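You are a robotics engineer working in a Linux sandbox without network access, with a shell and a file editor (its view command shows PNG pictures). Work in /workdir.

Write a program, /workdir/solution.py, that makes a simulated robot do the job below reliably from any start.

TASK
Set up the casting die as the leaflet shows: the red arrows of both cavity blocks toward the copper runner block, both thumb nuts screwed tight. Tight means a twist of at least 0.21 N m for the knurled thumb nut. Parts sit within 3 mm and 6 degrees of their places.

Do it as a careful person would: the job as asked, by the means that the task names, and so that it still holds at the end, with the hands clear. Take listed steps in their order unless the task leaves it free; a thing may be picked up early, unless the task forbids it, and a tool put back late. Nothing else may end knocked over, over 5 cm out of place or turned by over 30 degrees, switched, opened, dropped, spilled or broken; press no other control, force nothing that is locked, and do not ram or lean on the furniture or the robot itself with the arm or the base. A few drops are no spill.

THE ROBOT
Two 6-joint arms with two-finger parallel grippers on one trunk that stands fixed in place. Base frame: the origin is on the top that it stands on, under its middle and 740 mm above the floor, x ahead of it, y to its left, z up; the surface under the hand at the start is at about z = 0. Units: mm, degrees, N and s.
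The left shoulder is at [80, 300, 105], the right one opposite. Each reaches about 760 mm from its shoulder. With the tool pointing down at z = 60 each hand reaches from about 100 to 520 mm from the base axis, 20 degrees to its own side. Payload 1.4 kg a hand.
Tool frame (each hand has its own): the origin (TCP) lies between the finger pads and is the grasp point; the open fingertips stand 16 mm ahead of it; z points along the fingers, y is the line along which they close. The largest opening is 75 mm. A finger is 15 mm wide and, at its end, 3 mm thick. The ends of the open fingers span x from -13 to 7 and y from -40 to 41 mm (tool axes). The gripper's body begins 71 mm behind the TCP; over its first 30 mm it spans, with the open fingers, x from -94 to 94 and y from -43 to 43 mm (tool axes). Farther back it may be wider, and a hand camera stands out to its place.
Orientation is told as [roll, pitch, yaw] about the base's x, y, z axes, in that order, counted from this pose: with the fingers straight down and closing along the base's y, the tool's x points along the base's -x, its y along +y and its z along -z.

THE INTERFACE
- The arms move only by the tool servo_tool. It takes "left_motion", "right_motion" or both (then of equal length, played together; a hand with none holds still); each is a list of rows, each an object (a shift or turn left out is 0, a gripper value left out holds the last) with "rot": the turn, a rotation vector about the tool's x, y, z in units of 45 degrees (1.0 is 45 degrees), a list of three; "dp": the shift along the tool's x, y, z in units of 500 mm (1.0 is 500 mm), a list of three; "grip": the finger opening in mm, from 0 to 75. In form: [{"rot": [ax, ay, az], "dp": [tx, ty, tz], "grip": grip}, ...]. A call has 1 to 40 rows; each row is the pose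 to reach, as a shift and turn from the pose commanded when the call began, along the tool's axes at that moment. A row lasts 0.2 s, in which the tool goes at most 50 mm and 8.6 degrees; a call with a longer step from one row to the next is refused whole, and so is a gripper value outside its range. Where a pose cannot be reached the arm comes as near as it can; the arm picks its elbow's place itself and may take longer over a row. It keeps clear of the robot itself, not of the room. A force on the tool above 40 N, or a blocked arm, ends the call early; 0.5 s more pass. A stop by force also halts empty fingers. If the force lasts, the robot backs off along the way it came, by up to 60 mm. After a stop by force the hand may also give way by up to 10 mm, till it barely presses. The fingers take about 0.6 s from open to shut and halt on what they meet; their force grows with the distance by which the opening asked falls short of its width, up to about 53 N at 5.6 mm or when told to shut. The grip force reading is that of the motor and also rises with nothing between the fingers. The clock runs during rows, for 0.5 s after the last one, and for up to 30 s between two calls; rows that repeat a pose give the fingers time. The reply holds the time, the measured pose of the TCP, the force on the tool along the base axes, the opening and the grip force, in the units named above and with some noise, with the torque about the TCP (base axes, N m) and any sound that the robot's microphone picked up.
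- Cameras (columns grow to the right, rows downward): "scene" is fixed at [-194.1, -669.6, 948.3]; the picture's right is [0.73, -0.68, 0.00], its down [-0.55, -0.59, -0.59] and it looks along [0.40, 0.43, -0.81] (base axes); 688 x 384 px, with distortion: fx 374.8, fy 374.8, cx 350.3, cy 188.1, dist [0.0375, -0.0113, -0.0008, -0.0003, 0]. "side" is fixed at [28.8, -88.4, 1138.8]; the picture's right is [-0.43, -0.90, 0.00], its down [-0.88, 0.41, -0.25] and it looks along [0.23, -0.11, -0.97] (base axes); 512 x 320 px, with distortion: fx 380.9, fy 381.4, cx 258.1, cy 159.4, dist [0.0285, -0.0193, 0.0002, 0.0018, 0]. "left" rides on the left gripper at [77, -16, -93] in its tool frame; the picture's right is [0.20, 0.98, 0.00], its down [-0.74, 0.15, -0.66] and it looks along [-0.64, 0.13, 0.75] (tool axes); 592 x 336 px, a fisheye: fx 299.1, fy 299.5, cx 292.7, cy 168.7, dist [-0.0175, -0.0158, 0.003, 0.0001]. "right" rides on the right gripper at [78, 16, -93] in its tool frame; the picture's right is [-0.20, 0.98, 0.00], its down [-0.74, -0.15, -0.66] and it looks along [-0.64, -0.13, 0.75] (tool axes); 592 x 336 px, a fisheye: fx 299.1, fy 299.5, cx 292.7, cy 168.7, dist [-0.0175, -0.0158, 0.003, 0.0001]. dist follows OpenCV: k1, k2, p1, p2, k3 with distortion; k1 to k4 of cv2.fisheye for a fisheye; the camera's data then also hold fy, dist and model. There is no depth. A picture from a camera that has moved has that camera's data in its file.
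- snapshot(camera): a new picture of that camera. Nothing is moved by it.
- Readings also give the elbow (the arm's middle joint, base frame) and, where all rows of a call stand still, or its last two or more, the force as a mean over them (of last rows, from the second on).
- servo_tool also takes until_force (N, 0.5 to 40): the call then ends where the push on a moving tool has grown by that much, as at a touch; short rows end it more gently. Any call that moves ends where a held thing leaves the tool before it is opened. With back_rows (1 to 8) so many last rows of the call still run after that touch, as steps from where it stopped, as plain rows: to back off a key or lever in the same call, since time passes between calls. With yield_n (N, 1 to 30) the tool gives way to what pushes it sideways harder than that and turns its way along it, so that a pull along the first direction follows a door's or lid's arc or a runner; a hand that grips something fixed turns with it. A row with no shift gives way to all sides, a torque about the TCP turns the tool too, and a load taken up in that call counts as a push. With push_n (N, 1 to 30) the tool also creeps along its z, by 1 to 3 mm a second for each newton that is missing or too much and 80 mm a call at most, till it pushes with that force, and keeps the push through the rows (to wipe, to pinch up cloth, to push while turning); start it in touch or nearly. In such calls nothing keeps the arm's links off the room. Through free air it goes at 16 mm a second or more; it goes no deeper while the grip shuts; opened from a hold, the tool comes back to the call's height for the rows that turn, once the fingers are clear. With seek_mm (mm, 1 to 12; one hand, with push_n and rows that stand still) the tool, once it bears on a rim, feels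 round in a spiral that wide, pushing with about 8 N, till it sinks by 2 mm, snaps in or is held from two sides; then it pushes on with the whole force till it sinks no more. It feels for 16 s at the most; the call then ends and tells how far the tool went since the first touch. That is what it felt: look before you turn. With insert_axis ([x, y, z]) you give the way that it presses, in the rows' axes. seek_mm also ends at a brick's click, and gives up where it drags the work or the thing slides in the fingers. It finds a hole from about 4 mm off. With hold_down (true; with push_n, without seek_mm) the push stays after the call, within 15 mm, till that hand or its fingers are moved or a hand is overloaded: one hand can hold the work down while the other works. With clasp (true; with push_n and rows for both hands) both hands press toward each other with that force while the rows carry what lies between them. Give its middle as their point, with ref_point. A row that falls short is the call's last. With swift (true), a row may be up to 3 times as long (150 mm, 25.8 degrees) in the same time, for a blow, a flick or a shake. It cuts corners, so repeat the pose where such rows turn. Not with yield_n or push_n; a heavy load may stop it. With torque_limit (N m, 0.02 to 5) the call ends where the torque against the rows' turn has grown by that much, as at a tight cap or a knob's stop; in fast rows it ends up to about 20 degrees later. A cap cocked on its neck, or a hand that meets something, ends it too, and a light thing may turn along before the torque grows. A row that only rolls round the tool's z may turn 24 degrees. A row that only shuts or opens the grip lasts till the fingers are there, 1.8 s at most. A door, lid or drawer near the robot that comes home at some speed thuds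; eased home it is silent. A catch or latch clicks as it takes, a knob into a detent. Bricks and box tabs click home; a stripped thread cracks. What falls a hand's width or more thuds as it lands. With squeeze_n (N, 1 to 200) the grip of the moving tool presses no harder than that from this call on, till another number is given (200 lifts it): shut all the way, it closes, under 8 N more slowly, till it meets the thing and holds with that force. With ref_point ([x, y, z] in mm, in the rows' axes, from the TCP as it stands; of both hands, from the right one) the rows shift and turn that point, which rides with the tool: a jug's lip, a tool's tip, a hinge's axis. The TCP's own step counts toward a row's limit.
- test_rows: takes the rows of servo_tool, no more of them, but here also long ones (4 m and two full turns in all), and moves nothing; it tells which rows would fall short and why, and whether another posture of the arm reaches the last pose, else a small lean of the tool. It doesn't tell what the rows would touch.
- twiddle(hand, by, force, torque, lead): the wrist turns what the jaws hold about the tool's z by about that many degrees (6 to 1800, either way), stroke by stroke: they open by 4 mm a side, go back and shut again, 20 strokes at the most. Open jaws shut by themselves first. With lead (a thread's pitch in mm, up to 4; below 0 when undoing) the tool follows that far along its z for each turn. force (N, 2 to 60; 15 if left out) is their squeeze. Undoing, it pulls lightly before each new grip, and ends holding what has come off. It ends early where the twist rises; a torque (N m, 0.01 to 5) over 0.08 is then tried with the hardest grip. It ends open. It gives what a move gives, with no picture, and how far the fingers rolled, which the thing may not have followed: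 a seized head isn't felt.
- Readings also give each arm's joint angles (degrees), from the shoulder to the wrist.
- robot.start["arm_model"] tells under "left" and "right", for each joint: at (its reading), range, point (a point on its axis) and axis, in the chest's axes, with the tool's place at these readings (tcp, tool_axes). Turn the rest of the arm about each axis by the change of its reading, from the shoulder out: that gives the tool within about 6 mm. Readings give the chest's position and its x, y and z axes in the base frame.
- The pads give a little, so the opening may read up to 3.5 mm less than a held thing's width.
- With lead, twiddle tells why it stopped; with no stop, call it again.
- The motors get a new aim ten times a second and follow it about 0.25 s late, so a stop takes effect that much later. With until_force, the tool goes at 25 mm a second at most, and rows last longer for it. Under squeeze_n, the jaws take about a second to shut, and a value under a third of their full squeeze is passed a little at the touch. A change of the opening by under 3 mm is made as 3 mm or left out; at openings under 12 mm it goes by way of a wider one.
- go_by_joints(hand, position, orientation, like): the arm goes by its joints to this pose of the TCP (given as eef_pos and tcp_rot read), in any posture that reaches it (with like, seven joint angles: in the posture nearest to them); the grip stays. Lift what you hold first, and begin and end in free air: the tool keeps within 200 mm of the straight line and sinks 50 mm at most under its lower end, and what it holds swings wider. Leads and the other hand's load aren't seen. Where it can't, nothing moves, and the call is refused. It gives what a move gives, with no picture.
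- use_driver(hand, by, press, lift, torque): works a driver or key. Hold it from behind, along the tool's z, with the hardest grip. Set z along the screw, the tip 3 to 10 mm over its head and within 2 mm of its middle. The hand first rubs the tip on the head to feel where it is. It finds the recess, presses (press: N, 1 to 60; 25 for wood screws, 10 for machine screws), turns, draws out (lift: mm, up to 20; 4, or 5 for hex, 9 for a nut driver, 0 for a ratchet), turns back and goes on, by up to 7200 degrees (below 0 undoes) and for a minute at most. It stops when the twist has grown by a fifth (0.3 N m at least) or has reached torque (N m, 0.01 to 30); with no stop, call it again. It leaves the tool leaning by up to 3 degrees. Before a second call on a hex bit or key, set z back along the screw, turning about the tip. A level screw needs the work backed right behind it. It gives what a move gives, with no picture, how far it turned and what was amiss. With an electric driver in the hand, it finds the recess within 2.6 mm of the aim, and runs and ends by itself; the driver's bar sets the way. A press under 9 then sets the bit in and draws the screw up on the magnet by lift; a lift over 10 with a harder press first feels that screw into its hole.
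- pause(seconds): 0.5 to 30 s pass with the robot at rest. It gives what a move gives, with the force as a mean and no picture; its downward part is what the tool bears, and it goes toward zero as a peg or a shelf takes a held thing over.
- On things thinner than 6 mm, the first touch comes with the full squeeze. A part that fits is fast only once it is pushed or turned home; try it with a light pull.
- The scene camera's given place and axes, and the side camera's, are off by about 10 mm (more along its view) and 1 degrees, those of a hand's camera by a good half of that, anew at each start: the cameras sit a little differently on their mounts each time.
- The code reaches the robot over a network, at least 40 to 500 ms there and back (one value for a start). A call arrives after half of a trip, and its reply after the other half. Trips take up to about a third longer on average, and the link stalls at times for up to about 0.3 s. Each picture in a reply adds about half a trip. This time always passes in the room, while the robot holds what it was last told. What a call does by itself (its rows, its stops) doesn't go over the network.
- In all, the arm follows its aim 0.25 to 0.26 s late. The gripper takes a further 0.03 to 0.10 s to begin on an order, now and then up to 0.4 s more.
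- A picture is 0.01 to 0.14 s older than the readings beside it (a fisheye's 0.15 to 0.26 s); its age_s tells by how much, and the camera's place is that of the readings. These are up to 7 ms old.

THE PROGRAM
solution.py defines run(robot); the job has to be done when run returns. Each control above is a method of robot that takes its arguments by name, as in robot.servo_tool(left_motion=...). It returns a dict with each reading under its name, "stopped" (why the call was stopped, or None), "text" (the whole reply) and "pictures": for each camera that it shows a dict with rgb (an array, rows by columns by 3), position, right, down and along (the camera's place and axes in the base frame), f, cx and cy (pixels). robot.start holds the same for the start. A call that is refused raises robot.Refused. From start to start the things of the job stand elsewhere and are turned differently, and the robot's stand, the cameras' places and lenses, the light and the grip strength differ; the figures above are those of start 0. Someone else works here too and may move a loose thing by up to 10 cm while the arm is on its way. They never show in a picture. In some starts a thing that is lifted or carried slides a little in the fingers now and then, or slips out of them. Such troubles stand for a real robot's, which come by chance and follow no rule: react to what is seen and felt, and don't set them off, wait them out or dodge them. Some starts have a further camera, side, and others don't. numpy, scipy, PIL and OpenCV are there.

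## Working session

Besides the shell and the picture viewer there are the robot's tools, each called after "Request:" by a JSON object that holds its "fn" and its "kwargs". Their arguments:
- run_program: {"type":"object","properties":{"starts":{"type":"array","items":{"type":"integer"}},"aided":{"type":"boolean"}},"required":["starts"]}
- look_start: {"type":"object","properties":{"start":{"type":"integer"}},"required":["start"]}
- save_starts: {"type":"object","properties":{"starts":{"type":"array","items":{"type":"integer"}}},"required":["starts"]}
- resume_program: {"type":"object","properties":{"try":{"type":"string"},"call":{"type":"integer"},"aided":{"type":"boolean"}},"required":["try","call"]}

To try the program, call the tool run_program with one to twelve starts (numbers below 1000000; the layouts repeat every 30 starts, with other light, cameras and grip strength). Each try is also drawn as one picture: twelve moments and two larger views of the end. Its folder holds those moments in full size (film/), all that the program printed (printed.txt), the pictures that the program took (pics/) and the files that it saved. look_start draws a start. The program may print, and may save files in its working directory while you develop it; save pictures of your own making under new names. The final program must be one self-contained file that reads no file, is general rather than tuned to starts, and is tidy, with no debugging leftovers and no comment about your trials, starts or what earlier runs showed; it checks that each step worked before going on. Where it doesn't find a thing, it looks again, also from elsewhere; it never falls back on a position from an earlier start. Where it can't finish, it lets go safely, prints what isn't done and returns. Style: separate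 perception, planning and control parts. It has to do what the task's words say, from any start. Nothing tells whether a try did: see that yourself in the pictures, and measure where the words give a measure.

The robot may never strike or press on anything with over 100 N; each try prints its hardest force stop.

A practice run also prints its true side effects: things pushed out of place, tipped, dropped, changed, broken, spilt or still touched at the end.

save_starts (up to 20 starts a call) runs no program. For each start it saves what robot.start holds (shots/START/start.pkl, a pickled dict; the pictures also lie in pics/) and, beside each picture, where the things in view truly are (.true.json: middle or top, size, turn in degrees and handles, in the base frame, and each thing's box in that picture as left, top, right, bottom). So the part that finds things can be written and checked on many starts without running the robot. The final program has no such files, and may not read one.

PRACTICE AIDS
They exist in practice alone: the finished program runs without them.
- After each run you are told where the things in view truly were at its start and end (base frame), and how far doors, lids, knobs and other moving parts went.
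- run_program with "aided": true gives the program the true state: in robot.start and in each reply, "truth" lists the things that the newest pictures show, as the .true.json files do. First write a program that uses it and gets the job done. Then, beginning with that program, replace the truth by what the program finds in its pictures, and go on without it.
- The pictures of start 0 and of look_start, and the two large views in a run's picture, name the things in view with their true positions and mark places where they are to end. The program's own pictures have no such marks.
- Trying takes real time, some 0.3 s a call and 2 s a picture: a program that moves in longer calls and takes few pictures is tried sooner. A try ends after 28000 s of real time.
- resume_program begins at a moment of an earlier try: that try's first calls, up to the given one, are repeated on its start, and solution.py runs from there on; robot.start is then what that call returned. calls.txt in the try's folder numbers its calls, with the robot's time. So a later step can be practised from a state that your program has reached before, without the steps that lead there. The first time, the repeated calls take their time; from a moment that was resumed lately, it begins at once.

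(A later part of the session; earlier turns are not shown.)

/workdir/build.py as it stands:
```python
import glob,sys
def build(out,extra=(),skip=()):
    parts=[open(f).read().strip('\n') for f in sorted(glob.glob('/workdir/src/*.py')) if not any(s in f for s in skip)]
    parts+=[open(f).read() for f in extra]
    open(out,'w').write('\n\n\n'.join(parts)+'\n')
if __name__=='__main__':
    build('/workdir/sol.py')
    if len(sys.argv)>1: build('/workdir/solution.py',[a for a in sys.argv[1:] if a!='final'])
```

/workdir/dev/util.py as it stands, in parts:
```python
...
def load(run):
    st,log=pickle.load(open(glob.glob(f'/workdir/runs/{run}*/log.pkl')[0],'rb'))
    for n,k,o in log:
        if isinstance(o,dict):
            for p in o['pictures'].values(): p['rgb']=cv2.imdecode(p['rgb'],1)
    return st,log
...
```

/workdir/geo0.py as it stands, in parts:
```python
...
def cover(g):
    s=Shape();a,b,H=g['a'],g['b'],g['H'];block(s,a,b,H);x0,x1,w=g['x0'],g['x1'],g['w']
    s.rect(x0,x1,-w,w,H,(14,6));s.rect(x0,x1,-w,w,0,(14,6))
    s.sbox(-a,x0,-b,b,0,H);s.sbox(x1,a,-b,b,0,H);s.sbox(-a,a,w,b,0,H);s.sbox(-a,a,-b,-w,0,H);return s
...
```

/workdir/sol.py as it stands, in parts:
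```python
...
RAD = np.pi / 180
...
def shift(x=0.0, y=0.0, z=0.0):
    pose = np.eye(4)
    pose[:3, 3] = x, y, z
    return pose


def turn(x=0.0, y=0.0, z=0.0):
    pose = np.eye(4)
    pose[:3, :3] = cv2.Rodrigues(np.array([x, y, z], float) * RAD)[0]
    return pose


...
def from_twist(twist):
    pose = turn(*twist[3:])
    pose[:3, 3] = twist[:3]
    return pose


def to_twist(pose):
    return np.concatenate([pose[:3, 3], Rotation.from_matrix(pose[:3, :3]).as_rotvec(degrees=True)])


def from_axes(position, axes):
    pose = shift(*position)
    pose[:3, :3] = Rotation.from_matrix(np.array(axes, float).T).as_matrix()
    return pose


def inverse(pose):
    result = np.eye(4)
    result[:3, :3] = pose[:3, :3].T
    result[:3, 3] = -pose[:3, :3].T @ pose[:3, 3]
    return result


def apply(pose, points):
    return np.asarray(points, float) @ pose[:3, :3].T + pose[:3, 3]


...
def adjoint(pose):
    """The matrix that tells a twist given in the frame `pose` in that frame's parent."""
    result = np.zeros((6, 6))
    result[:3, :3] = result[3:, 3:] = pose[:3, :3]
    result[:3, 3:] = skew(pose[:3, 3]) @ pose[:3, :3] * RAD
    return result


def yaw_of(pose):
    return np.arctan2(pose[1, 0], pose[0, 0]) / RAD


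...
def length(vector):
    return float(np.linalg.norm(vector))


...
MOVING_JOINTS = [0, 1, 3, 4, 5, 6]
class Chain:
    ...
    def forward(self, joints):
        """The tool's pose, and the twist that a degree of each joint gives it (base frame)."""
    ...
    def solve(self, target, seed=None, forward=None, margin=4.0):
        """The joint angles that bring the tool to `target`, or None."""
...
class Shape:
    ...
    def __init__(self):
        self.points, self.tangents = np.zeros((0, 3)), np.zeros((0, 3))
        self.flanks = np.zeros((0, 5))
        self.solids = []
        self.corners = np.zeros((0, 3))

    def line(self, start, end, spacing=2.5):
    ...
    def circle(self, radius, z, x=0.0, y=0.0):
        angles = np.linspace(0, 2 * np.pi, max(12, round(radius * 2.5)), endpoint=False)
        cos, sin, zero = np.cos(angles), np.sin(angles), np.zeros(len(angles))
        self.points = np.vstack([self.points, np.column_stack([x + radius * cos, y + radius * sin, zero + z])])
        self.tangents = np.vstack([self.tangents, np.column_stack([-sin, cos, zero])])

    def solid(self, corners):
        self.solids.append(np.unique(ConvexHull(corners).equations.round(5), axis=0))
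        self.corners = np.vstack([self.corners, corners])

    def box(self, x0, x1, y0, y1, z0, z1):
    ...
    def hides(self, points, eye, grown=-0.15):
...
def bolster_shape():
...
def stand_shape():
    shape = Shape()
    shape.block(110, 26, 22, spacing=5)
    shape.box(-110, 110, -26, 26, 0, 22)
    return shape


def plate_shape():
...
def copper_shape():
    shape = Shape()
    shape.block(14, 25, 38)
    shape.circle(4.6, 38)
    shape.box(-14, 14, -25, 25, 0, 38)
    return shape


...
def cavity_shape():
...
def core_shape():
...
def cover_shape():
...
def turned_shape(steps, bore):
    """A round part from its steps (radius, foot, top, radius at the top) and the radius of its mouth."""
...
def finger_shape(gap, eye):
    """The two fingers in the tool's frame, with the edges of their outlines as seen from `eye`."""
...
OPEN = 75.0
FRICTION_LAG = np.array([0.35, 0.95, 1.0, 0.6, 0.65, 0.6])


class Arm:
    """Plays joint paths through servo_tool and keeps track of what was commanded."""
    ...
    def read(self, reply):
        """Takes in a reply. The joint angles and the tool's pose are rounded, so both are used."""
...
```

View /workdir/v/f.png

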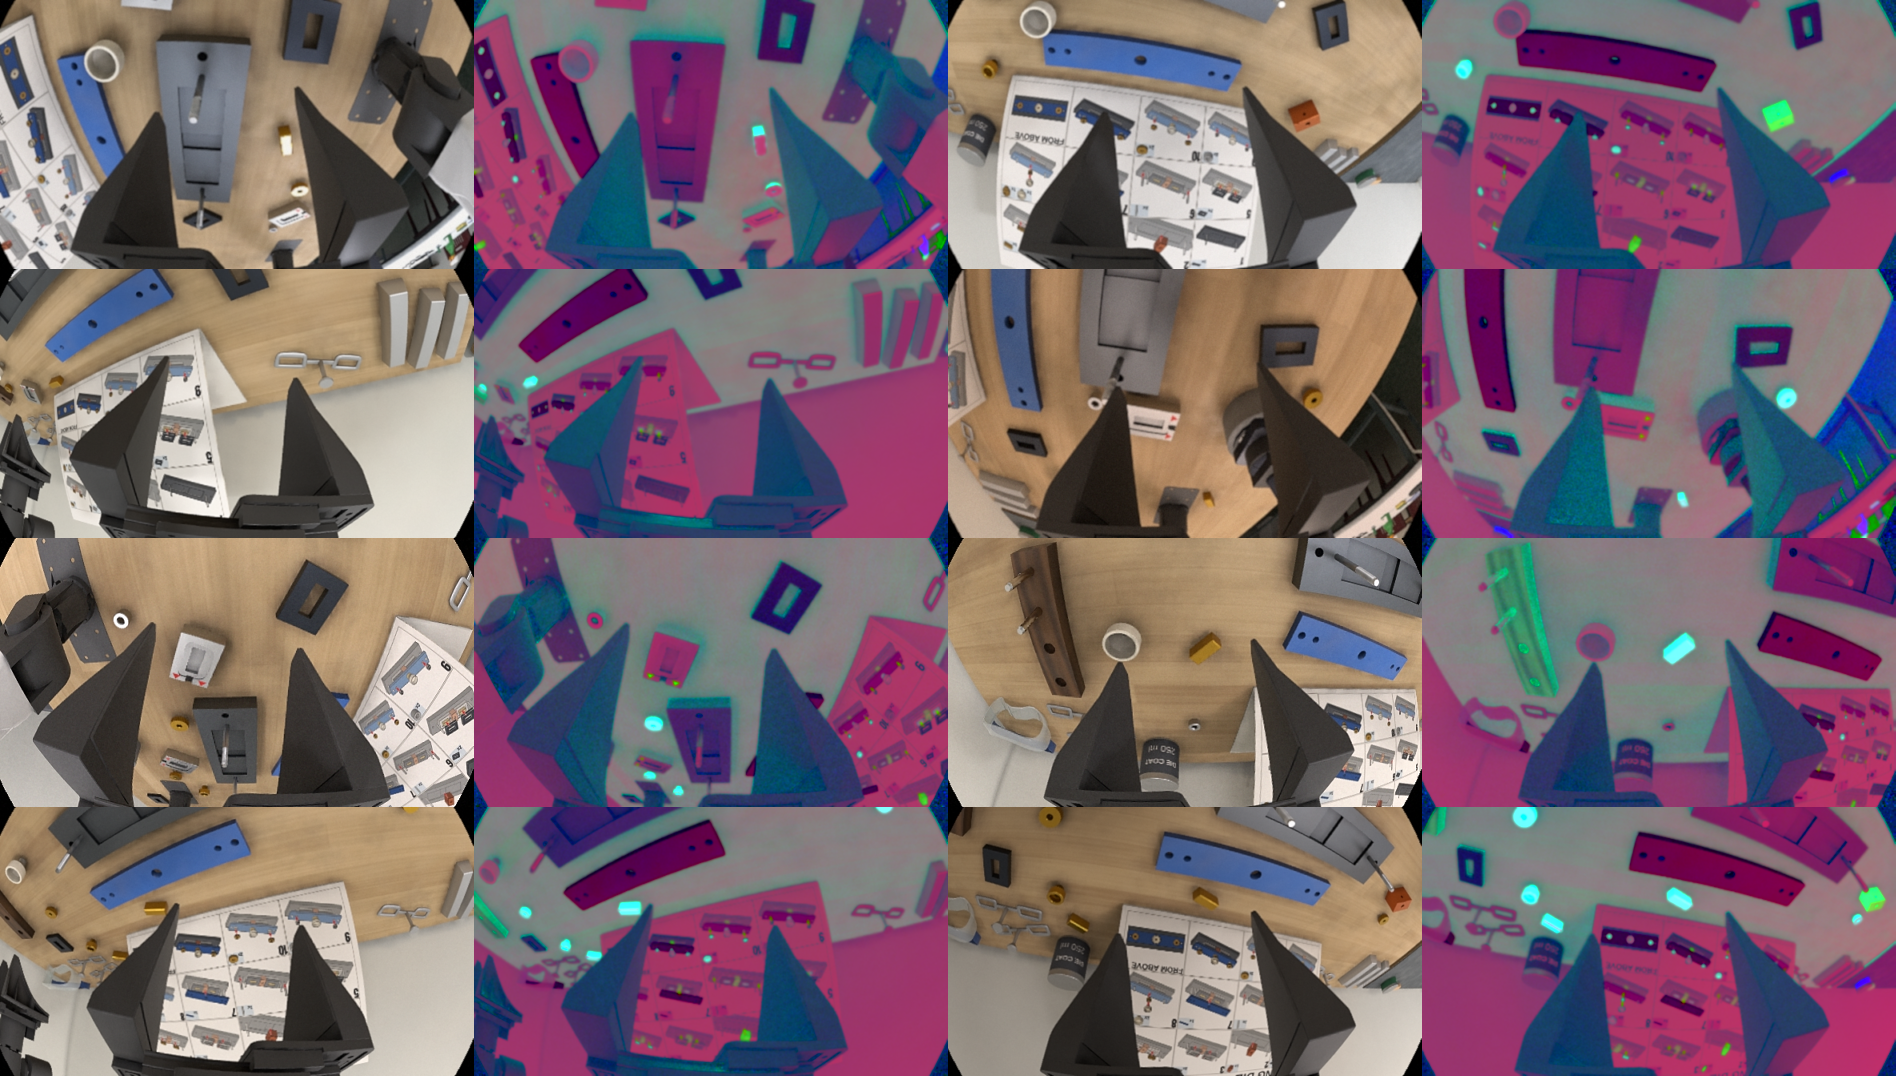

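```bash
cd /workdir; cat > src/24_kinds.py <<'E'
@dataclass(eq=False)
class Kind:
    """A sort of thing on the bench. Its frame is at the middle of its foot, x along the die."""
    name: str
    shape: Shape
    count: int
    colour: str
    size: tuple
    period: float
    rests: tuple = ((0.0, 0.0),)

    @property
    def round(self):
        return self.period == 0

    @property
    def middle(self):
        return np.array([0, 0, self.size[2] / 2])

    def resting(self, rest, x, y, yaw, floor=0.0):
        """Its pose when it lies in one of its rests (tilts about y and x), its middle over x, y."""
        attitude = turn(z=yaw) @ turn(y=rest[0]) @ turn(x=rest[1]) @ shift(*-self.middle)
        return shift(x, y, floor - apply(attitude, self.shape.corners)[:, 2].min()) @ attitude


BOLSTER = Kind("bolster", bolster_shape(), 1, "grey", (270, 90, 22), 180)
STAND = Kind("pin stand", stand_shape(), 1, "brown", (220, 52, 22), 180)
PLATE = Kind("clamp plate", plate_shape(), 1, "blue", (264, 52, 12), 180)
COPPER = Kind("copper runner block", copper_shape(), 1, "copper", (28, 50, 38), 180)
CAVITY = Kind("cavity block", cavity_shape(), 2, "pale", (69.8, 49.4, 20), 360)
CORE = Kind("slot core", core_shape(), 2, "brass", (37.4, 15.4, 19), 180)
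COVER = Kind("cover block", cover_shape(), 2, "dark", (69.1, 49.8, 12), 180)
PILLAR = Kind("guide pillar", turned_shape([(5, 0, 61, 5)], 0), 2, "pale", (10, 10, 62), 0)
BUSH = Kind("sprue bush", turned_shape([(7, 0, 12, 7), (13.9, 12, 24, 13.9)], 9.5), 1, "brass",
            (27.8, 27.8, 24), 0, ((0, 0), (90, 0), (60, 0)))
CONE = Kind("pouring cone", turned_shape([(8.3, 0, 12, 8.3), (20.7, 20.7, 36, 20.7)], 17.2), 1, "pale",
            (41.4, 41.4, 36), 0, ((0, 0), (90, 0), (59, 0)))
WASHER = Kind("thick washer", turned_shape([(9.2, 0, 12, 9.2)], 4.6), 2, "pale", (18.4, 18.4, 12), 0)
NUT = Kind("thumb nut", turned_shape([(9, 0, 4.4, 9), (14.5, 4.4, 14, 14.5)], 4.6), 2, "brass", (29, 29, 14), 0)

LANDMARKS = (BOLSTER, PLATE, STAND)
LOOSE = (COPPER, CAVITY, CORE, COVER, BUSH, CONE, WASHER, NUT)
E
cat > src/30_picture.py <<'E'
# ======================================================================================
# Perception: pictures
# ======================================================================================


class Picture:
    """A picture of a hand's fisheye camera, with the arm's posture when it was taken."""

    def __init__(self, data, side, posture, gap):
        self.side, self.posture, self.gap = side, posture, gap
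        self.focal, self.centre = np.array([data["f"], data["fy"]]), np.array([data["cx"], data["cy"]])
        self.lens = data["dist"]
        self.rgb = data["rgb"].astype(np.float32)
        self.height, self.width = self.rgb.shape[:2]
        self.light = (self.rgb / 255) ** 2.2
        self.tone = cv2.GaussianBlur(np.sqrt(self.rgb + 10) * 20, (0, 0), 0.6)
        self.rim = np.ones((self.height, self.width), np.uint8)
        cv2.circle(self.rim, tuple(self.centre.astype(int).tolist()), 298, 0, -1)
        self.rim[:3] = self.rim[-3:] = self.rim[:, :3] = self.rim[:, -3:] = 1
        self.blind = self.rim > 0

    def bend(self, angle):
        square = np.minimum(angle * angle, 2.2)
        return 1 + square * (self.lens[0] + square * (self.lens[1] + square * (self.lens[2] + square * self.lens[3])))

    def project(self, points):
        aside = np.hypot(points[..., 0], points[..., 1]) + 1e-9
        angle = np.arctan2(aside, points[..., 2])
        return points[..., :2] * (angle * self.bend(angle) / aside)[..., None] * self.focal + self.centre

    def rays(self, pixels):
        offsets = (np.asarray(pixels, float) - self.centre) / self.focal
        angle = bent = np.linalg.norm(offsets, axis=-1) + 1e-9
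        for _ in range(6):
            angle = bent / self.bend(angle)
        return np.concatenate([offsets * (np.sin(angle) / bent)[..., None], np.cos(angle)[..., None]], axis=-1)

    def sample(self, image, pixels, method=cv2.INTER_LINEAR):
        return cv2.remap(image, pixels.astype(np.float32), None, method, borderMode=cv2.BORDER_REPLICATE)

    def lookup(self, image, pixels):
        columns, rows = np.moveaxis(np.round(pixels).astype(int), -1, 0)
        return image[rows.clip(0, self.height - 1), columns.clip(0, self.width - 1)]

    def shows(self, pixels):
        return ~self.lookup(self.blind, pixels)

    def silhouette(self, shape, view):
        """The pixels that a shape covers."""
        mask = np.zeros_like(self.rim)
        for corners in shape.pieces:
            points = apply(view, corners)
            rays = points[:, :2] / np.maximum(points[:, 2:], 5)
            outline = points[ConvexHull(rays).vertices]
            shares = np.linspace(0, 1, 8, endpoint=False)[None, :, None]
            outline = outline[:, None] * (1 - shares) + np.roll(outline, -1, axis=0)[:, None] * shares
            cv2.fillPoly(mask, [np.round(self.project(outline.reshape(-1, 3)) * 8).astype(np.int32)], 1, shift=3)
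        return mask

    def colours(self, grey):
        """Masks of the colours, told against the bench's wood; `grey` marks pixels known to be grey."""
        red, green, blue = np.moveaxis(np.log(cv2.GaussianBlur(self.rgb, (0, 0), 0.8) + 6), -1, 0)
        warmth, tint = red - blue, green - (red + blue) / 2
        neutral = np.median(warmth[grey])
        wood = ~self.blind & (np.abs(warmth - neutral - 0.35) < 0.17) & (green > 4.3)
        if wood.sum() < 500:
            wood = ~self.blind
        warmth, tint, light = (channel - np.median(channel[wood]) for channel in (warmth, tint, green))
        cool, warm = warmth < -0.15, warmth > 0.22
        grey = cool & (warmth > -0.8)
        masks = {
            "wood": ~cool & ~warm & (np.abs(tint) < 0.04) & (light > -0.9) & (light < 0.45),
            "blue": warmth < -0.8,
            "grey": grey,
            "pale": grey & (light > -0.55),
            "dark": (cool | (light < -1.0)) & ~warm & (light < -0.3) & (warmth > -0.95),
            "brown": ~cool & (tint < -0.04) & (light < -0.3) & (warmth < 0.45),
            "copper": warm & (tint < -0.07),
            "brass": warm & (tint > -0.02),
            "red": (tint < -0.12) & (warmth > 0),
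        }
        glint = (self.rgb[..., 0] > 225) & (light > 0.3)
        for metal in ("brass", "copper"):
            masks[metal] = grown_into(masks[metal], glint | (~cool & (tint > 0.04) & (metal == "brass")))
        return {name: mask & ~self.blind for name, mask in masks.items()}


def grown_into(mask, more):
    """The mask with those patches of `more` that touch it."""
    _, labels = cv2.connectedComponents(cv2.dilate((mask | more).astype(np.uint8), np.ones((3, 3))))
    return np.isin(labels, np.unique(labels[mask])) & (cv2.morphologyEx(
        (mask | more).astype(np.uint8), cv2.MORPH_CLOSE, np.ones((3, 3))) > 0)
E
cat > src/32_match.py <<'E'
# ======================================================================================
# Perception: matching a shape to a picture's edges
# ======================================================================================


@dataclass
class Match:
    """A shape's pose in the camera's frame, and how well the picture bears it out."""
    view: np.ndarray
    information: np.ndarray
    pull: np.ndarray
    support: float
    seen: float
    count: int


class Edges:
    """The edges of a shape that a picture shows, and how they move with the shape's pose."""

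    def __init__(self, picture, shape, view, blockers):
        self.picture = picture
        points, tangents = shape.edges(inverse(view)[:3, 3])
        total = len(points)
        seen = picture.shows(picture.project(apply(view, points)))
        for other, other_view in blockers:
            if seen.any():
                relative = apply(inverse(other_view) @ view, points[seen])
                seen[seen] = ~other.hides(relative, inverse(other_view)[:3, 3], grown=-0.3)
        points, tangents = points[seen], tangents[seen]
        self.count, self.seen = len(points), len(points) / max(total, 1)
        self.pixels = picture.project(apply(view, points))
        slopes = np.stack([picture.project(apply(view, points + step)) - self.pixels for step in np.eye(3) * 0.1], 2) * 10
        along = np.einsum("nij,nj->ni", slopes, tangents)
        stretch = np.linalg.norm(along, axis=1) + 1e-9
        self.along = along / stretch[:, None]
        self.across = self.along[:, ::-1] * (1, -1)
        gradient = np.einsum("ni,nij->nj", self.across, slopes)
        self.jacobian = np.hstack([gradient, np.cross(points, gradient) * RAD])
        self.worth = np.clip(stretch * 2.5 / 4, 0, 1)

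    def profiles(self, image, steps, offsets=0.0):
        across = (np.reshape(offsets, (-1, 1)) + steps)[..., None] * self.across[:, None]
        return sum(self.picture.sample(image, (self.pixels + k * self.along)[:, None] + across, cv2.INTER_CUBIC)
                   for k in (-1, 0, 1)) / 3

    def strengths(self, reach):
        """How much each place across each edge looks like an edge, in half pixels."""
        steps = np.arange(-np.ceil(reach) - 1, np.ceil(reach) + 1.25, 0.5)
        profile = self.profiles(self.picture.tone, steps)
        contrast = np.linalg.norm(profile[:, 2:] - profile[:, :-2], axis=2) / 3 ** 0.5
        peaks = (contrast[:, 1:-1] >= contrast[:, 2:]) & (contrast[:, 1:-1] > contrast[:, :-2])
        return steps[2:-2], np.where(peaks, contrast[:, 1:-1] ** 2 / (contrast[:, 1:-1] ** 2 + 6.0 ** 2), 0)

    def nearest(self, reach):
        """The offset and the strength of the likeliest edge; it is centred in linear light."""
        steps, strengths = self.strengths(reach)
        best = (strengths * np.exp(-0.5 * (steps / (0.6 * reach)) ** 2)).argmax(axis=1)
        offsets, fine = steps[best], np.arange(-2.5, 2.75, 0.5)
        profile = self.profiles(self.picture.light, fine, offsets)
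        rise = profile[:, 2:] - profile[:, :-2]
        rise = np.maximum((rise * rise[:, 4:5]).sum(axis=2), 0) ** 2
        centre = np.zeros(self.count)
        for _ in range(3):
            weights = rise * np.exp(-0.5 * ((fine[1:-1] - centre[:, None]) / 1.3) ** 2)
            centre = weights @ fine[1:-1] / (weights.sum(axis=1) + 1e-20)
        return offsets + centre, strengths[np.arange(self.count), best]

    def spread(self, covariance):
        """How many pixels the edges may be off."""
        return np.sqrt(np.percentile(np.einsum("ni,ij,nj->n", self.jacobian, covariance, self.jacobian), 90))

    def search(self, mean, covariance, most=24.0):
        """The twist that lays the most edges on edges, by narrowing down a cloud of guesses."""
        random = np.random.default_rng(0)
        reach = min(most, 3 * self.spread(covariance) + 2)
        steps, strengths = self.strengths(reach)
        root, stiffness = np.linalg.cholesky(covariance), np.linalg.inv(covariance)
        guesses = mean + random.normal(size=(1200, 6)) @ root.T
        for tolerance in np.geomspace(max(reach / 5, 1.0), 0.7, 5):
            near = np.exp(-0.5 * ((steps[:, None] - steps) / tolerance) ** 2)
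            scores = np.pad((strengths[:, :, None] * near.astype(np.float32)).max(axis=1), ((0, 0), (1, 1)))
            places = np.round((guesses @ self.jacobian.T - steps[0]) * 2 + 1).astype(int).clip(0, len(steps) + 1)
            merit = scores[np.arange(self.count), places] @ self.worth / self.worth.sum()
            merit -= 0.004 * np.einsum("ni,ij,nj->n", guesses - mean, stiffness, guesses - mean)
            best = guesses[np.argsort(-merit)[:50]]
            scatter = np.linalg.cholesky(0.5 * np.cov(best.T) + 1e-4 * covariance)
            guesses = np.vstack([best, np.repeat(best, 15, axis=0) + random.normal(size=(750, 6)) @ scatter.T])
        return best[0]


def match_shape(picture, shape, expected, covariance, blockers=(), start=None):
    """Fits a shape that is expected at a pose in the camera's frame; None if too little of it shows."""
    covariance = covariance + np.eye(6) * 1e-4
    view = expected if start is None else start
    edges = Edges(picture, shape, view, blockers)
    if edges.count < 12:
        return None
    if start is None and edges.spread(covariance) > 0.9:
        view = view @ from_twist(edges.search(np.zeros(6), covariance))
    stiffness = np.linalg.inv(covariance)
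    for reach in (3.0, 2.0, 2.0):
        edges = Edges(picture, shape, view, blockers)
        if edges.count < 12:
            return None
        offsets, strengths = edges.nearest(reach)
        prior, step = to_twist(inverse(view) @ expected), np.zeros(6)
        for _ in range(4):
            misfit = offsets - edges.jacobian @ step
            weights = edges.worth * strengths / (1 + (misfit / (reach / 4)) ** 2) ** 2
            weights = weights / 0.7 ** 2 / (1 + weights.sum() / 150)
            information = edges.jacobian.T @ (edges.jacobian * weights[:, None])
            pull = edges.jacobian.T @ (weights * offsets)
            step = np.linalg.solve(information + stiffness, pull + stiffness @ prior)
        view = view @ from_twist(step)
    support = (strengths * np.exp(-0.5 * (misfit / 0.7) ** 2)) @ edges.worth / edges.worth.sum()
    return Match(view, information, pull - information @ step, support, edges.seen, edges.count)
E
cat > src/34_world.py <<'E'
# ======================================================================================
# Perception: the filter
# ======================================================================================

SIDES = ("left", "right")
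FRICTION_LAG = np.array([0.35, 0.95, 1.0, 0.6, 0.65, 0.6])

# What keeps an arm's true pose from its readings: (mean, standard deviation) of six numbers each.
ARM_ERRORS = {
    "offset": (0, [2, 1, 1, 2, 2, 2.5]),
    "base": (0, [2, 2, 3, 0.7, 0.7, 1]),
    "mount": (0, [3.5, 3.5, 8, 0.4, 0.4, 0.4]),
    "backlash": ([-0.13, -0.02, 0, -0.03, -0.16, -0.25], [0.04, 0.02, 0.02, 0.04, 0.05, 0.08]),
    "sag": ([0, 0.8, 0.5, 4, 4, 4], [0.01, 0.5, 0.5, 2, 2, 2]),
    "play": (0, [0.06, 0.03, 0.03, 0.07, 0.09, 0.13]),
}
ON_BENCH = np.array([10, 10, 0.1, 0.1, 0.1, 6])


class Body:
    """A thing whose pose is followed. It rests on the bench (no parent), on a body or in a hand (a side)."""

    def __init__(self, kind, slot):
        self.kind, self.slot = kind, slot
        self.parent, self.origin = None, np.eye(4)
        self.fitted = False


class World:
    """A Kalman filter over the errors of both arms and the poses of all bodies."""

    def __init__(self, chains, mounts):
        self.chains, self.mounts = chains, mounts
        self.mean, self.covariance = np.zeros(0), np.zeros((0, 0))
        self.errors = {side: {name: self.allot(*prior) for name, prior in ARM_ERRORS.items()} for side in SIDES}
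        self.postures = {}
        self.bodies = []
        self.fingers = {side: Body(None, self.allot(0, 0.3)) for side in SIDES}
        for side, fingers in self.fingers.items():
            fingers.parent = side

    def allot(self, mean, deviation):
        slot = slice(len(self.mean), len(self.mean) + 6)
        self.mean, self.covariance = np.pad(self.mean, (0, 6)), np.pad(self.covariance, (0, 6))
        self.reset(slot, mean, np.diag(np.ones(6) * np.square(deviation)))
        return slot

    def reset(self, slot, mean, covariance):
        self.mean[slot] = mean
        self.covariance[slot] = self.covariance[:, slot] = 0
        self.covariance[slot, slot] = covariance

    def add(self, kind, pose, parent=None, deviation=ON_BENCH):
        body = Body(kind, self.allot(0, 1))
        self.bodies.append(body)
        self.put(body, pose, parent, deviation)
        return body

    def put(self, body, pose, parent=None, deviation=ON_BENCH, axes=None):
        """Starts a body afresh at a pose in the base frame; `deviation` is along the base's axes or `axes`."""
        body.parent, body.origin = parent, inverse(self.frame(parent)[0]) @ pose
        frame = np.eye(4) if axes is None else axes.copy()
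        frame[:3, 3] = apply(pose, body.kind.middle)
        spread = adjoint(inverse(pose) @ frame) * deviation
        self.reset(body.slot, 0, spread @ spread.T)

    def of_kind(self, kind):
        return [body for body in self.bodies if body.kind is kind]

    def set_posture(self, side, joints, lag):
        """Tells where an arm is now. The play in its joints is partly kept over a short move."""
        if side in self.postures:
            kept = np.exp(-np.abs(joints - self.postures[side][0]) / 1.5)
            slot, scale = self.errors[side]["play"], np.ones(len(self.mean))
            scale[slot] = kept
            self.mean *= scale
            self.covariance *= np.outer(scale, scale)
            self.covariance[slot, slot] += np.diag((1 - kept ** 2) * np.square(ARM_ERRORS["play"][1]))
        self.postures[side] = (np.array(joints), np.clip(lag / FRICTION_LAG, -1, 1))

    def true_forward(self, side, joints, lag=0.0):
        """The tool's true pose at these readings, and the twists of the joints."""
        return self.tool_at(side, joints, lag)[:2]

    def tool_at(self, side, joints, lag):
        chain, errors = self.chains[side], {name: self.mean[slot] for name, slot in self.errors[side].items()}
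        pose, twists = chain.forward(joints)
        x, y, _ = apply(pose, (-30, 0, -90))
        levers = -(twists[2] / RAD + twists[3] * y - twists[4] * x) / 1000
        pose, twists = chain.forward(joints + errors["offset"] + errors["backlash"] * lag + errors["sag"] * levers
                                     + errors["play"])
        base = shift(*chain.foot) @ from_twist(errors["base"]) @ shift(*-chain.foot)
        return base @ pose, adjoint(base) @ twists, levers

    def frame(self, owner):
        """The pose of the bench, a hand or a body, and its twists for a change of each number in the filter."""
        slopes = np.zeros((6, len(self.mean)))
        if owner is None:
            return np.eye(4), slopes
        if owner in SIDES:
            (joints, lag), slots = self.postures[owner], self.errors[owner]
            pose, twists, levers = self.tool_at(owner, joints, lag)
            slopes[:, slots["offset"]] = slopes[:, slots["play"]] = twists
            slopes[:, slots["backlash"]], slopes[:, slots["sag"]] = twists * lag, twists * levers
            slopes[:, slots["base"]] = adjoint(shift(*self.chains[owner].foot))
            return pose, slopes
        pose, slopes = self.frame(owner.parent)
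        return self.chained(pose @ owner.origin, slopes, owner.slot)

    def chained(self, pose, slopes, slot):
        moved = pose @ from_twist(self.mean[slot])
        pivot = pose.copy()
        pivot[:3, 3] = moved[:3, 3]
        slopes[:, slot] = adjoint(pivot)
        return moved, slopes

    def pose(self, owner):
        return self.frame(owner)[0]

    def camera(self, side):
        pose, slopes = self.frame(side)
        return self.chained(pose @ self.mounts[side], slopes, self.errors[side]["mount"])

    def view(self, side, body):
        """A body's pose in a camera's frame, and its slopes in the body's own frame."""
        (camera, camera_slopes), (pose, slopes) = self.camera(side), self.frame(body)
        return inverse(camera) @ pose, adjoint(inverse(pose)) @ (slopes - camera_slopes)

    def expect(self, side, body):
        view, slopes = self.view(side, body)
        return view, slopes @ self.covariance @ slopes.T

    def absorb(self, side, body, match):
        """Takes a match in, as an iterated Kalman step."""
        before = self.mean.copy()
        for _ in range(3):
            view, slopes = self.view(side, body)
            shared = self.covariance @ slopes.T
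            gain = shared @ np.linalg.inv(np.eye(6) + match.information @ slopes @ shared)
            misfit = to_twist(inverse(match.view) @ view) + slopes @ (before - self.mean)
            self.mean = before + gain @ (match.pull - match.information @ misfit)
        self.covariance -= gain @ match.information @ shared.T
        self.covariance = (self.covariance + self.covariance.T) / 2

    def loosen(self, factor):
        """Forgets some of what was learnt, so that new pictures count for more."""
        self.covariance *= factor
E
python3 - <<'E'
s=open('src/22_shapes.py').read()
s=s.replace("""        self.solids = []
        self.corners = np.zeros((0, 3))
""","""        self.solids, self.pieces = [], []
        self.corners = np.zeros((0, 3))
""").replace("""        self.corners = np.vstack([self.corners, corners])
""","""        self.pieces.append(np.array(corners, float))
        self.corners = np.vstack([self.corners, corners])
""")
open('src/22_shapes.py','w').write(s)
s=open('src/60_arm.py').read()
s=s.replace("FRICTION_LAG = np.array([0.35, 0.95, 1.0, 0.6, 0.65, 0.6])\n","")
open('src/60_arm.py','w').write(s)
E
cat > src/36_finder.py <<'E'
# ======================================================================================
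# Perception: finding things that are not followed yet
# ======================================================================================


@dataclass
class Sighting:
    kind: Kind
    rest: tuple
    pose: np.ndarray
    score: float
    distance: float
    match: Match = None

    @property
    def middle(self):
        return apply(self.pose, self.kind.middle)


def on_level(camera, rays, z):
    """Where rays given in the camera's frame meet a level plane."""
    rays = rays @ camera[:3, :3].T
    return camera[:2, 3] + rays[..., :2] * ((z - camera[2, 3]) / np.minimum(rays[..., 2], -0.05))[..., None]


def patches(mask, least=25):
    """The outlines of a mask's connected patches."""
    mask = cv2.morphologyEx(mask.astype(np.uint8), cv2.MORPH_CLOSE, np.ones((3, 3)))
    contours, _ = cv2.findContours(cv2.morphologyEx(mask, cv2.MORPH_OPEN, np.ones((2, 2))),
                                   cv2.RETR_EXTERNAL, cv2.CHAIN_APPROX_NONE)
    return [contour for contour in contours if cv2.contourArea(contour) >= least]


def shadow_of(kind, pose, eye, level):
    """The outline that a thing throws on a level plane as seen from `eye`."""
    corners = apply(pose, kind.shape.corners[kind.shape.corners[:, 2] <= kind.size[2] + 0.1])
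    points = eye[:2] + (corners[:, :2] - eye[:2]) * ((level - eye[2]) / (corners[:, 2:] - eye[2]))
    return cv2.convexHull(points.astype(np.float32))[:, 0]


def place_outline(picture, camera, colours, patch, kind, rest, floor):
    """Slides and turns a thing's outline over a patch of its colour: the best pose and its score, or None."""
    eye, level = camera[:3, 3], floor + kind.size[2] / 2
    border = on_level(camera, picture.rays(patch[:, 0]), level)
    middle = (border.min(axis=0) + border.max(axis=0)) / 2
    area = cv2.contourArea(shadow_of(kind, kind.resting(rest, *middle, 0, floor), eye, level))
    if length(middle - eye[:2]) > 2.2 * (eye[2] - level) or not 0.3 < cv2.contourArea(border.astype(np.float32)) / area < 3.5:
        return None

    cell = area ** 0.5 / 18
    reach = int((length(kind.size) * 0.5 + kind.size[2] * 0.6) / cell) + 4
    low, high = border.min(axis=0) - reach * cell, border.max(axis=0) + reach * cell
    grid = np.stack(np.meshgrid(*(np.arange(a, b, cell) for a, b in zip(low, high)), [level]), axis=-1)[:, :, 0]
    pixels = picture.project(apply(inverse(camera), grid))
    filled = cv2.drawContours(colours[kind.colour].astype(np.uint8), [patch], 0, 1, -1) > 0
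    inside = picture.sample(np.select([filled, colours["wood"], picture.blind], [1, -1, 0], -0.2).astype(np.float32), pixels)
    outside = picture.sample(np.select([filled, colours["wood"], picture.blind], [-1, 1, 0], 0.5).astype(np.float32), pixels)

    upright = rest == (0, 0)
    yaws = [0.0] if kind.round and upright else np.arange(0, 360 if kind.round else 180, 4 if kind in LANDMARKS else 12)
    best = (0.0, None)
    for yaw in yaws:
        outline = (shadow_of(kind, kind.resting(rest, *middle, yaw, floor), eye, level) - middle) / cell + reach
        core = cv2.fillConvexPoly(np.zeros((2 * reach + 1,) * 2, np.float32), (outline * 16 + 0.5).astype(np.int32), 1, shift=4)
        ring = cv2.dilate(core, np.ones((7, 7))) - core
        scores = (cv2.matchTemplate(inside, core / core.sum(), cv2.TM_CCORR)
                  + cv2.matchTemplate(outside, ring / max(ring.sum(), 1), cv2.TM_CCORR)) / 2
        _, score, _, place = cv2.minMaxLoc(scores)
        if score > best[0]:
            best = (score, kind.resting(rest, *(low + (np.array(place) + reach) * cell), yaw, floor))
    return best if best[0] > 0.4 else None
E
cat > src/38_eyes.py <<'E'
# ======================================================================================
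# Perception: keeping the world up to date
# ======================================================================================


class Eyes:
    """Reads pictures into the world."""

    def __init__(self, world):
        self.world = world

    def enter(self, picture):
        """Sets the world to the picture's posture and blinds the pixels that the fingers cover."""
        world, side = self.world, picture.side
        world.set_posture(side, *picture.posture)
        view = world.view(side, world.fingers[side])[0]
        fingers = picture.silhouette(finger_shape(picture.gap, inverse(view)[:3, 3]), view)
        picture.blind = (cv2.dilate(fingers, np.ones((5, 5))) | picture.rim) > 0
        picture.grey = (cv2.erode(fingers, np.ones((9, 9))) > picture.rim)

    def find_fingers(self, picture):
        """Learns from the fingers' outlines how the camera sits on the hand."""
        world, side = self.world, picture.side
        world.set_posture(side, *picture.posture)
        picture.blind = picture.rim > 0
        picture.blind[285:] = True
        view, covariance = world.expect(side, world.fingers[side])
        shape = finger_shape(picture.gap, inverse(view)[:3, 3])
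        shape.solids = []
        start = view
        for scale in (1.0, 0.2):
            start = start @ from_twist(Edges(picture, shape, start, ()).search(np.zeros(6), covariance * scale, 45))
        return match_shape(picture, shape, view, covariance, start=start)
E
python3 build.py; cat > t13.py <<'E'
from dev.util import *
from sol import *
import time
class R: pass
def setup(st):
    r=R();r.start=st;arms={s:Arm(r,s) for s in SIDES}
    mounts={s:inverse(arms[s].reading)@from_axes(st['pictures'][s]['position'],[st['pictures'][s][k] for k in('right','down','along')]) for s in SIDES}
    W=World({s:arms[s].chain for s in SIDES},mounts)
    for s in SIDES: W.set_posture(s,arms[s].joints,np.zeros(6))
    return arms,W
if __name__=='__main__':
  g,M=pickle.load(open('v/fing.pkl','rb'))
  for s in range(30):
    st=pickle.load(open(f'shots/{s}/start.pkl','rb'));arms,W=setup(st);E=Eyes(W)
    for k,side in enumerate(SIDES):
        p=Picture(st['pictures'][side],side,(arms[side].joints,np.zeros(6)),arms[side].gap);t=time.time()
        m=E.find_fingers(p);W.absorb(side,W.fingers[side],m)
        d=W.mean[W.errors[side]['mount']]-M[2*s+k]
        if m.support<.8 or abs(d).max()>1 or s<2: print(s,side,round(m.support,2),m.count,W.mean[W.errors[side]['mount']],d,round(time.time()-t,2))
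E
python3 t13.py
```

```text
0 left 0.89 67 [-1.89  1.98 21.41 -0.15  0.14 -0.  ] [ 0.91  0.02  0.03  0.06 -0.4   0.14] 0.03
0 right 0.81 72 [ 4.21  2.72  5.42 -0.2   0.04 -0.02] [-0.23  0.04  0.    0.05  0.08 -0.01] 0.03
1 left 0.92 72 [ 1.48  4.48 11.39 -0.25 -0.03 -0.15] [-0.96  0.09  0.23  0.13  0.41  0.01] 0.02
1 right 0.85 70 [ 2.49  0.4   4.51 -0.12  0.21 -0.28] [ 1.53  0.04  0.28  0.07 -0.63  0.35] 0.02
10 right 0.76 70 [-3.73 -0.73  5.28 -0.04 -0.07  0.08] [-0.2  -0.04  0.05  0.04  0.08 -0.05] 0.02
12 right 0.79 67 [-1.08 -4.81 -0.93  0.17 -0.03 -0.15] [ 0.3  -0.23  0.2  -0.11 -0.1   0.16] 0.03
15 right 0.88 67 [ 8.81 -1.97 11.24 -0.29  0.35  0.13] [ 5.53 -4.1  29.47  0.43  0.38  0.23] 0.02
20 left 0.77 71 [ 1.77  2.25  7.97 -0.35  0.1  -0.47] [ 1.63  0.44  0.34  0.35 -0.65  0.61] 0.02
```

```bash
cd /workdir; python3 - <<'E'
s=open('src/32_match.py').read()
s=s.replace('''def match_shape(picture, shape, expected, covariance, blockers=(), start=None):
    """Fits a shape that is expected at a pose in the camera's frame; None if too little of it shows."""''','''def match_shape(picture, shape, expected, covariance, blockers=(), start=None, within=None):
    """Fits a shape that is expected at a pose in the camera's frame; None if too little of it shows.

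    With `start` no search is needed; `within` says that the outline is right to so many pixels.
    """''')
s=s.replace('''    if start is None and edges.spread(covariance) > 0.9:
        view = view @ from_twist(edges.search(np.zeros(6), covariance))
    stiffness = np.linalg.inv(covariance)
''','''    stiffness = np.linalg.inv(covariance)
    doubt = covariance
    if within:
        doubt = np.linalg.inv(stiffness + edges.jacobian.T @ edges.jacobian / edges.count / within ** 2)
    if start is None and edges.spread(doubt) > 0.9:
        view = view @ from_twist(edges.search(doubt))
''')
s=s.replace("def search(self, mean, covariance, most=24.0):","def search(self, covariance, most=24.0):").replace("guesses = mean + random.normal","guesses = random.normal").replace("guesses - mean, stiffness, guesses - mean","guesses, stiffness, guesses")
open('src/32_match.py','w').write(s)
s=open('src/34_world.py').read()
s=s.replace('''        frame = np.eye(4) if axes is None else axes.copy()
        frame[:3, 3] = apply(pose, body.kind.middle)
        spread = adjoint(inverse(pose) @ frame) * deviation
        self.reset(body.slot, 0, spread @ spread.T)
''','''        self.reset(body.slot, 0, doubt_about(body.kind, pose, deviation, axes))
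''')
s=s.replace('''class Body:''','''def doubt_about(kind, pose, deviation, axes=None):
    """The covariance of a pose that may shift along and turn about given axes through the thing's middle."""
    frame = np.eye(4) if axes is None else axes.copy()
    frame[:3, 3] = apply(pose, kind.middle)
    spread = adjoint(inverse(pose) @ frame) * deviation
    return spread @ spread.T


class Body:''')
s=s.replace('''    def absorb(self''','''    def expect_at(self, side, kind, pose):
        """Like `expect`, for a thing that is not followed yet."""
        camera, slopes = self.camera(side)
        slopes = adjoint(inverse(pose)) @ slopes
        return inverse(camera) @ pose, slopes @ self.covariance @ slopes.T + doubt_about(kind, pose, ON_BENCH)

    def absorb(self''')
open('src/34_world.py','w').write(s)
s=open('src/38_eyes.py').read()
s=s.replace("search(np.zeros(6), covariance * scale, 45)","search(covariance * scale, 45)")
s+='''
    def blockers(self, picture, view, kind, body=None):
        """The followed bodies that may hide a part of a thing, with their poses in the camera's frame."""
        camera = inverse(self.world.camera(picture.side)[0])
        middle, found = apply(view, kind.middle), []
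        for other in self.world.bodies:
            other_view = camera @ self.world.pose(other)
            centre = apply(other_view, other.kind.middle)
            share = np.clip(centre @ middle / (middle @ middle), 0, 1)
            if other is not body and length(centre - share * middle) < (length(kind.size) + length(other.kind.size)) / 2:
                found.append((other.kind.shape, other_view))
        return found

    def match(self, picture, body):
        view, covariance = self.world.expect(picture.side, body)
        middle = apply(view, body.kind.middle)
        if middle[2] < 0.3 * length(middle) or length(middle) > 520:
            return None
        return match_shape(picture, body.kind.shape, view, covariance, self.blockers(picture, view, body.kind, body))

    def follow(self, picture, bodies):
        """Takes in where the picture shows these bodies; returns the good matches."""
        found = {}
        for body in bodies:
            match = self.match(picture, body)
            if match and match.support > 0.5 and match.seen > 0.25:
                self.world.absorb(picture.side, body, match)
                found[body] = match
        return found

    def sight(self, picture, kinds):
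        """Everything in the picture that may be a thing of these kinds."""
        camera, colours = self.world.camera(picture.side)[0], picture.colours(picture.grey)
        sightings = []
        for kind in kinds:
            for patch, rest in itertools.product(patches(colours[kind.colour]), kind.rests):
                floor = self.floor_under(picture, camera, patch, kind)
                placed = place_outline(picture, camera, colours, patch, kind, rest, floor)
                if placed:
                    view, covariance = self.world.expect_at(picture.side, kind, placed[1])
                    match = match_shape(picture, kind.shape, view, covariance, within=4 if kind in LANDMARKS else 2)
                    if match:
                        sighting = Sighting(kind, rest, placed[1], placed[0] * match.support, length(view[:3, 3]), match)
                        sighting.outline = placed[0]
                        sightings.append(sighting)
        return sightings

    def floor_under(self, picture, camera, patch, kind):
        """The height of what a thing stands on: the bench, or the plate if that still lies there."""
        for plate in self.world.of_kind(PLATE):
            if kind in LOOSE and plate.parent is None:
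                z = PLATE.size[2] + kind.size[2] * 0.6
                spot = on_level(camera, picture.rays(patch[:, 0].mean(axis=0)), z)
                if np.all(np.abs(apply(inverse(self.world.pose(plate)), (*spot, z))[:2]) < np.array(PLATE.size[:2]) / 2):
                    return PLATE.size[2]
        return 0.0
'''
open('src/38_eyes.py','w').write(s)
s=open('src/22_shapes.py').read()
open('src/22_shapes.py','w').write(s)
E
python3 build.py; cat > t14.py <<'E'
from t13 import *
def pictures(run):
    st,log=load(run);arms,W=setup(st);P=[]
    for n,k,o in log:
        if n=='snapshot':
            a=arms[k['camera']];P.append(Picture(o['pictures'][a.side],a.side,(a.joints.copy(),a.aim-a.joints),a.gap))
        elif n=='go_by_joints':
            a=arms[k['hand']];a.read(o);a.aim=np.array(k['like'])[MOVING_JOINTS]
        else:
            a=arms['left' if 'left_motion' in k else 'right'];r=k[a.side+'_motion'][-1];a.read(o)
            a.aim=a.chain.solve(a.chain.pose(a.aim)@from_twist(np.r_[np.array(r['dp'])*500,np.array(r['rot'])*45]),a.joints,margin=-9)
            if o['stopped']: a.aim=a.joints.copy()
    E=Eyes(W)
    for side in SIDES:
        p=Picture(st['pictures'][side],side,(arms[side].joints,np.zeros(6)),75)
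        W.absorb(side,W.fingers[side],E.find_fingers(p))
    return W,E,P
def show(p,items,scale=2):
    im=cv2.resize(p.rgb[...,::-1].astype(np.uint8),None,fx=scale,fy=scale,interpolation=cv2.INTER_CUBIC)
    for shape,view,col in items:
        for u in Edges(p,shape,view,()).pixels: cv2.circle(im,tuple(np.round(((u+.5)*scale-.5)*16).astype(int).tolist()),14,col,-1,cv2.LINE_AA,4)
    return im
if __name__=='__main__':
  for run in sys.argv[1:]:
    W,E,P=pictures(run);print(run)
    for i,p in enumerate(P):
        E.enter(p);t=time.time()
        S=E.sight(p,LANDMARKS)
        if S: print(i,' | '.join(f"{s.kind.name[:5]} {s.middle[:2].round()} {yaw_of(s.pose):.0f} o{s.outline:.2f} s{s.match.support:.2f} v{s.match.seen:.2f}" for s in S),round(time.time()-t,2))
E
python3 t14.py 009_start0 009_start18
```

```text
009_start0
11 bolst [ 308. -195.] 92 o0.78 s0.79 v0.96 | clamp [ 466. -181.] 96 o0.52 s0.72 v0.59 0.16
12 clamp [ 458. -148.] 96 o0.55 s0.89 v0.64 0.06
13 pin s [ 217. -475.] 0 o0.57 s0.83 v0.74 0.05
14 pin s [ 209. -474.] 0 o0.62 s0.85 v0.83 0.05
15 bolst [-167. -692.] 92 o0.49 s0.11 v0.76 0.08
17 bolst [  67. -264.] 72 o0.41 s0.14 v0.80 0.1
18 pin s [ 205. -466.] 4 o0.52 s0.83 v0.90 0.09
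20 bolst [ 277. -160.] 96 o0.58 s0.63 v0.59 | clamp [ 430. -152.] 92 o0.68 s0.85 v0.72 0.16
21 bolst [ 283. -153.] 92 o0.69 s0.63 v0.93 | clamp [ 433. -142.] 92 o0.53 s0.79 v0.67 0.15
22 bolst [ 286. -149.] 88 o0.43 s0.76 v0.53 0.1
23 bolst [ 286. -164.] 92 o0.63 s0.65 v0.87 | clamp [ 442. -150.] 92 o0.58 s0.80 v0.69 0.14
24 clamp [ 437. -144.] 92 o0.85 s0.87 v1.00 0.11
25 bolst [ 282. -168.] 92 o0.70 s0.68 v0.93 | clamp [ 435. -161.] 96 o0.50 s0.81 v0.72 0.21
009_start18
6 pin s [228. 896.] 0 o0.48 s0.38 v1.00 0.05
9 bolst [-51. -89.] 56 o0.41 s0.15 v0.43 | clamp [ 428. -213.] 100 o0.81 s0.71 v0.95 0.12
11 bolst [ 299. -258.] 92 o0.69 s0.61 v0.98 | clamp [ 414. -194.] 100 o0.83 s0.74 v1.00 0.15
12 clamp [ 411. -176.] 100 o0.48 s0.83 v0.61 0.05
13 bolst [ 273. -253.] 92 o0.41 s0.65 v0.46 0.06
14 pin s [ 300. -633.] 0 o0.45 s0.86 v0.94 0.05
15 bolst [-126. -657.] 92 o0.43 s0.17 v0.70 0.08
16 pin s [ 296. -640.] 4 o0.67 s0.78 v1.00 0.06
17 pin s [ 285. -641.] 0 o0.44 s0.52 v0.62 0.05
18 pin s [ 276. -639.] 0 o0.56 s0.52 v0.69 0.05
19 pin s [ 295. -646.] 0 o0.66 s0.82 v1.00 0.06
20 bolst [ 276. -274.] 92 o0.54 s0.74 v0.74 | clamp [ 381. -203.] 96 o0.68 s0.90 v0.91 0.17
21 bolst [ 275. -264.] 96 o0.55 s0.67 v0.75 | clamp [ 376. -192.] 104 o0.51 s0.81 v0.65 0.13
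23 clamp [ 380. -176.] 104 o0.54 s0.65 v0.64 0.09
24 clamp [ 390. -207.] 96 o0.60 s0.85 v0.78 0.06
25 bolst [ 278. -260.] 92 o0.61 s0.77 v0.84 | clamp [ 383. -189.] 96 o0.66 s0.88 v0.92 0.18
```

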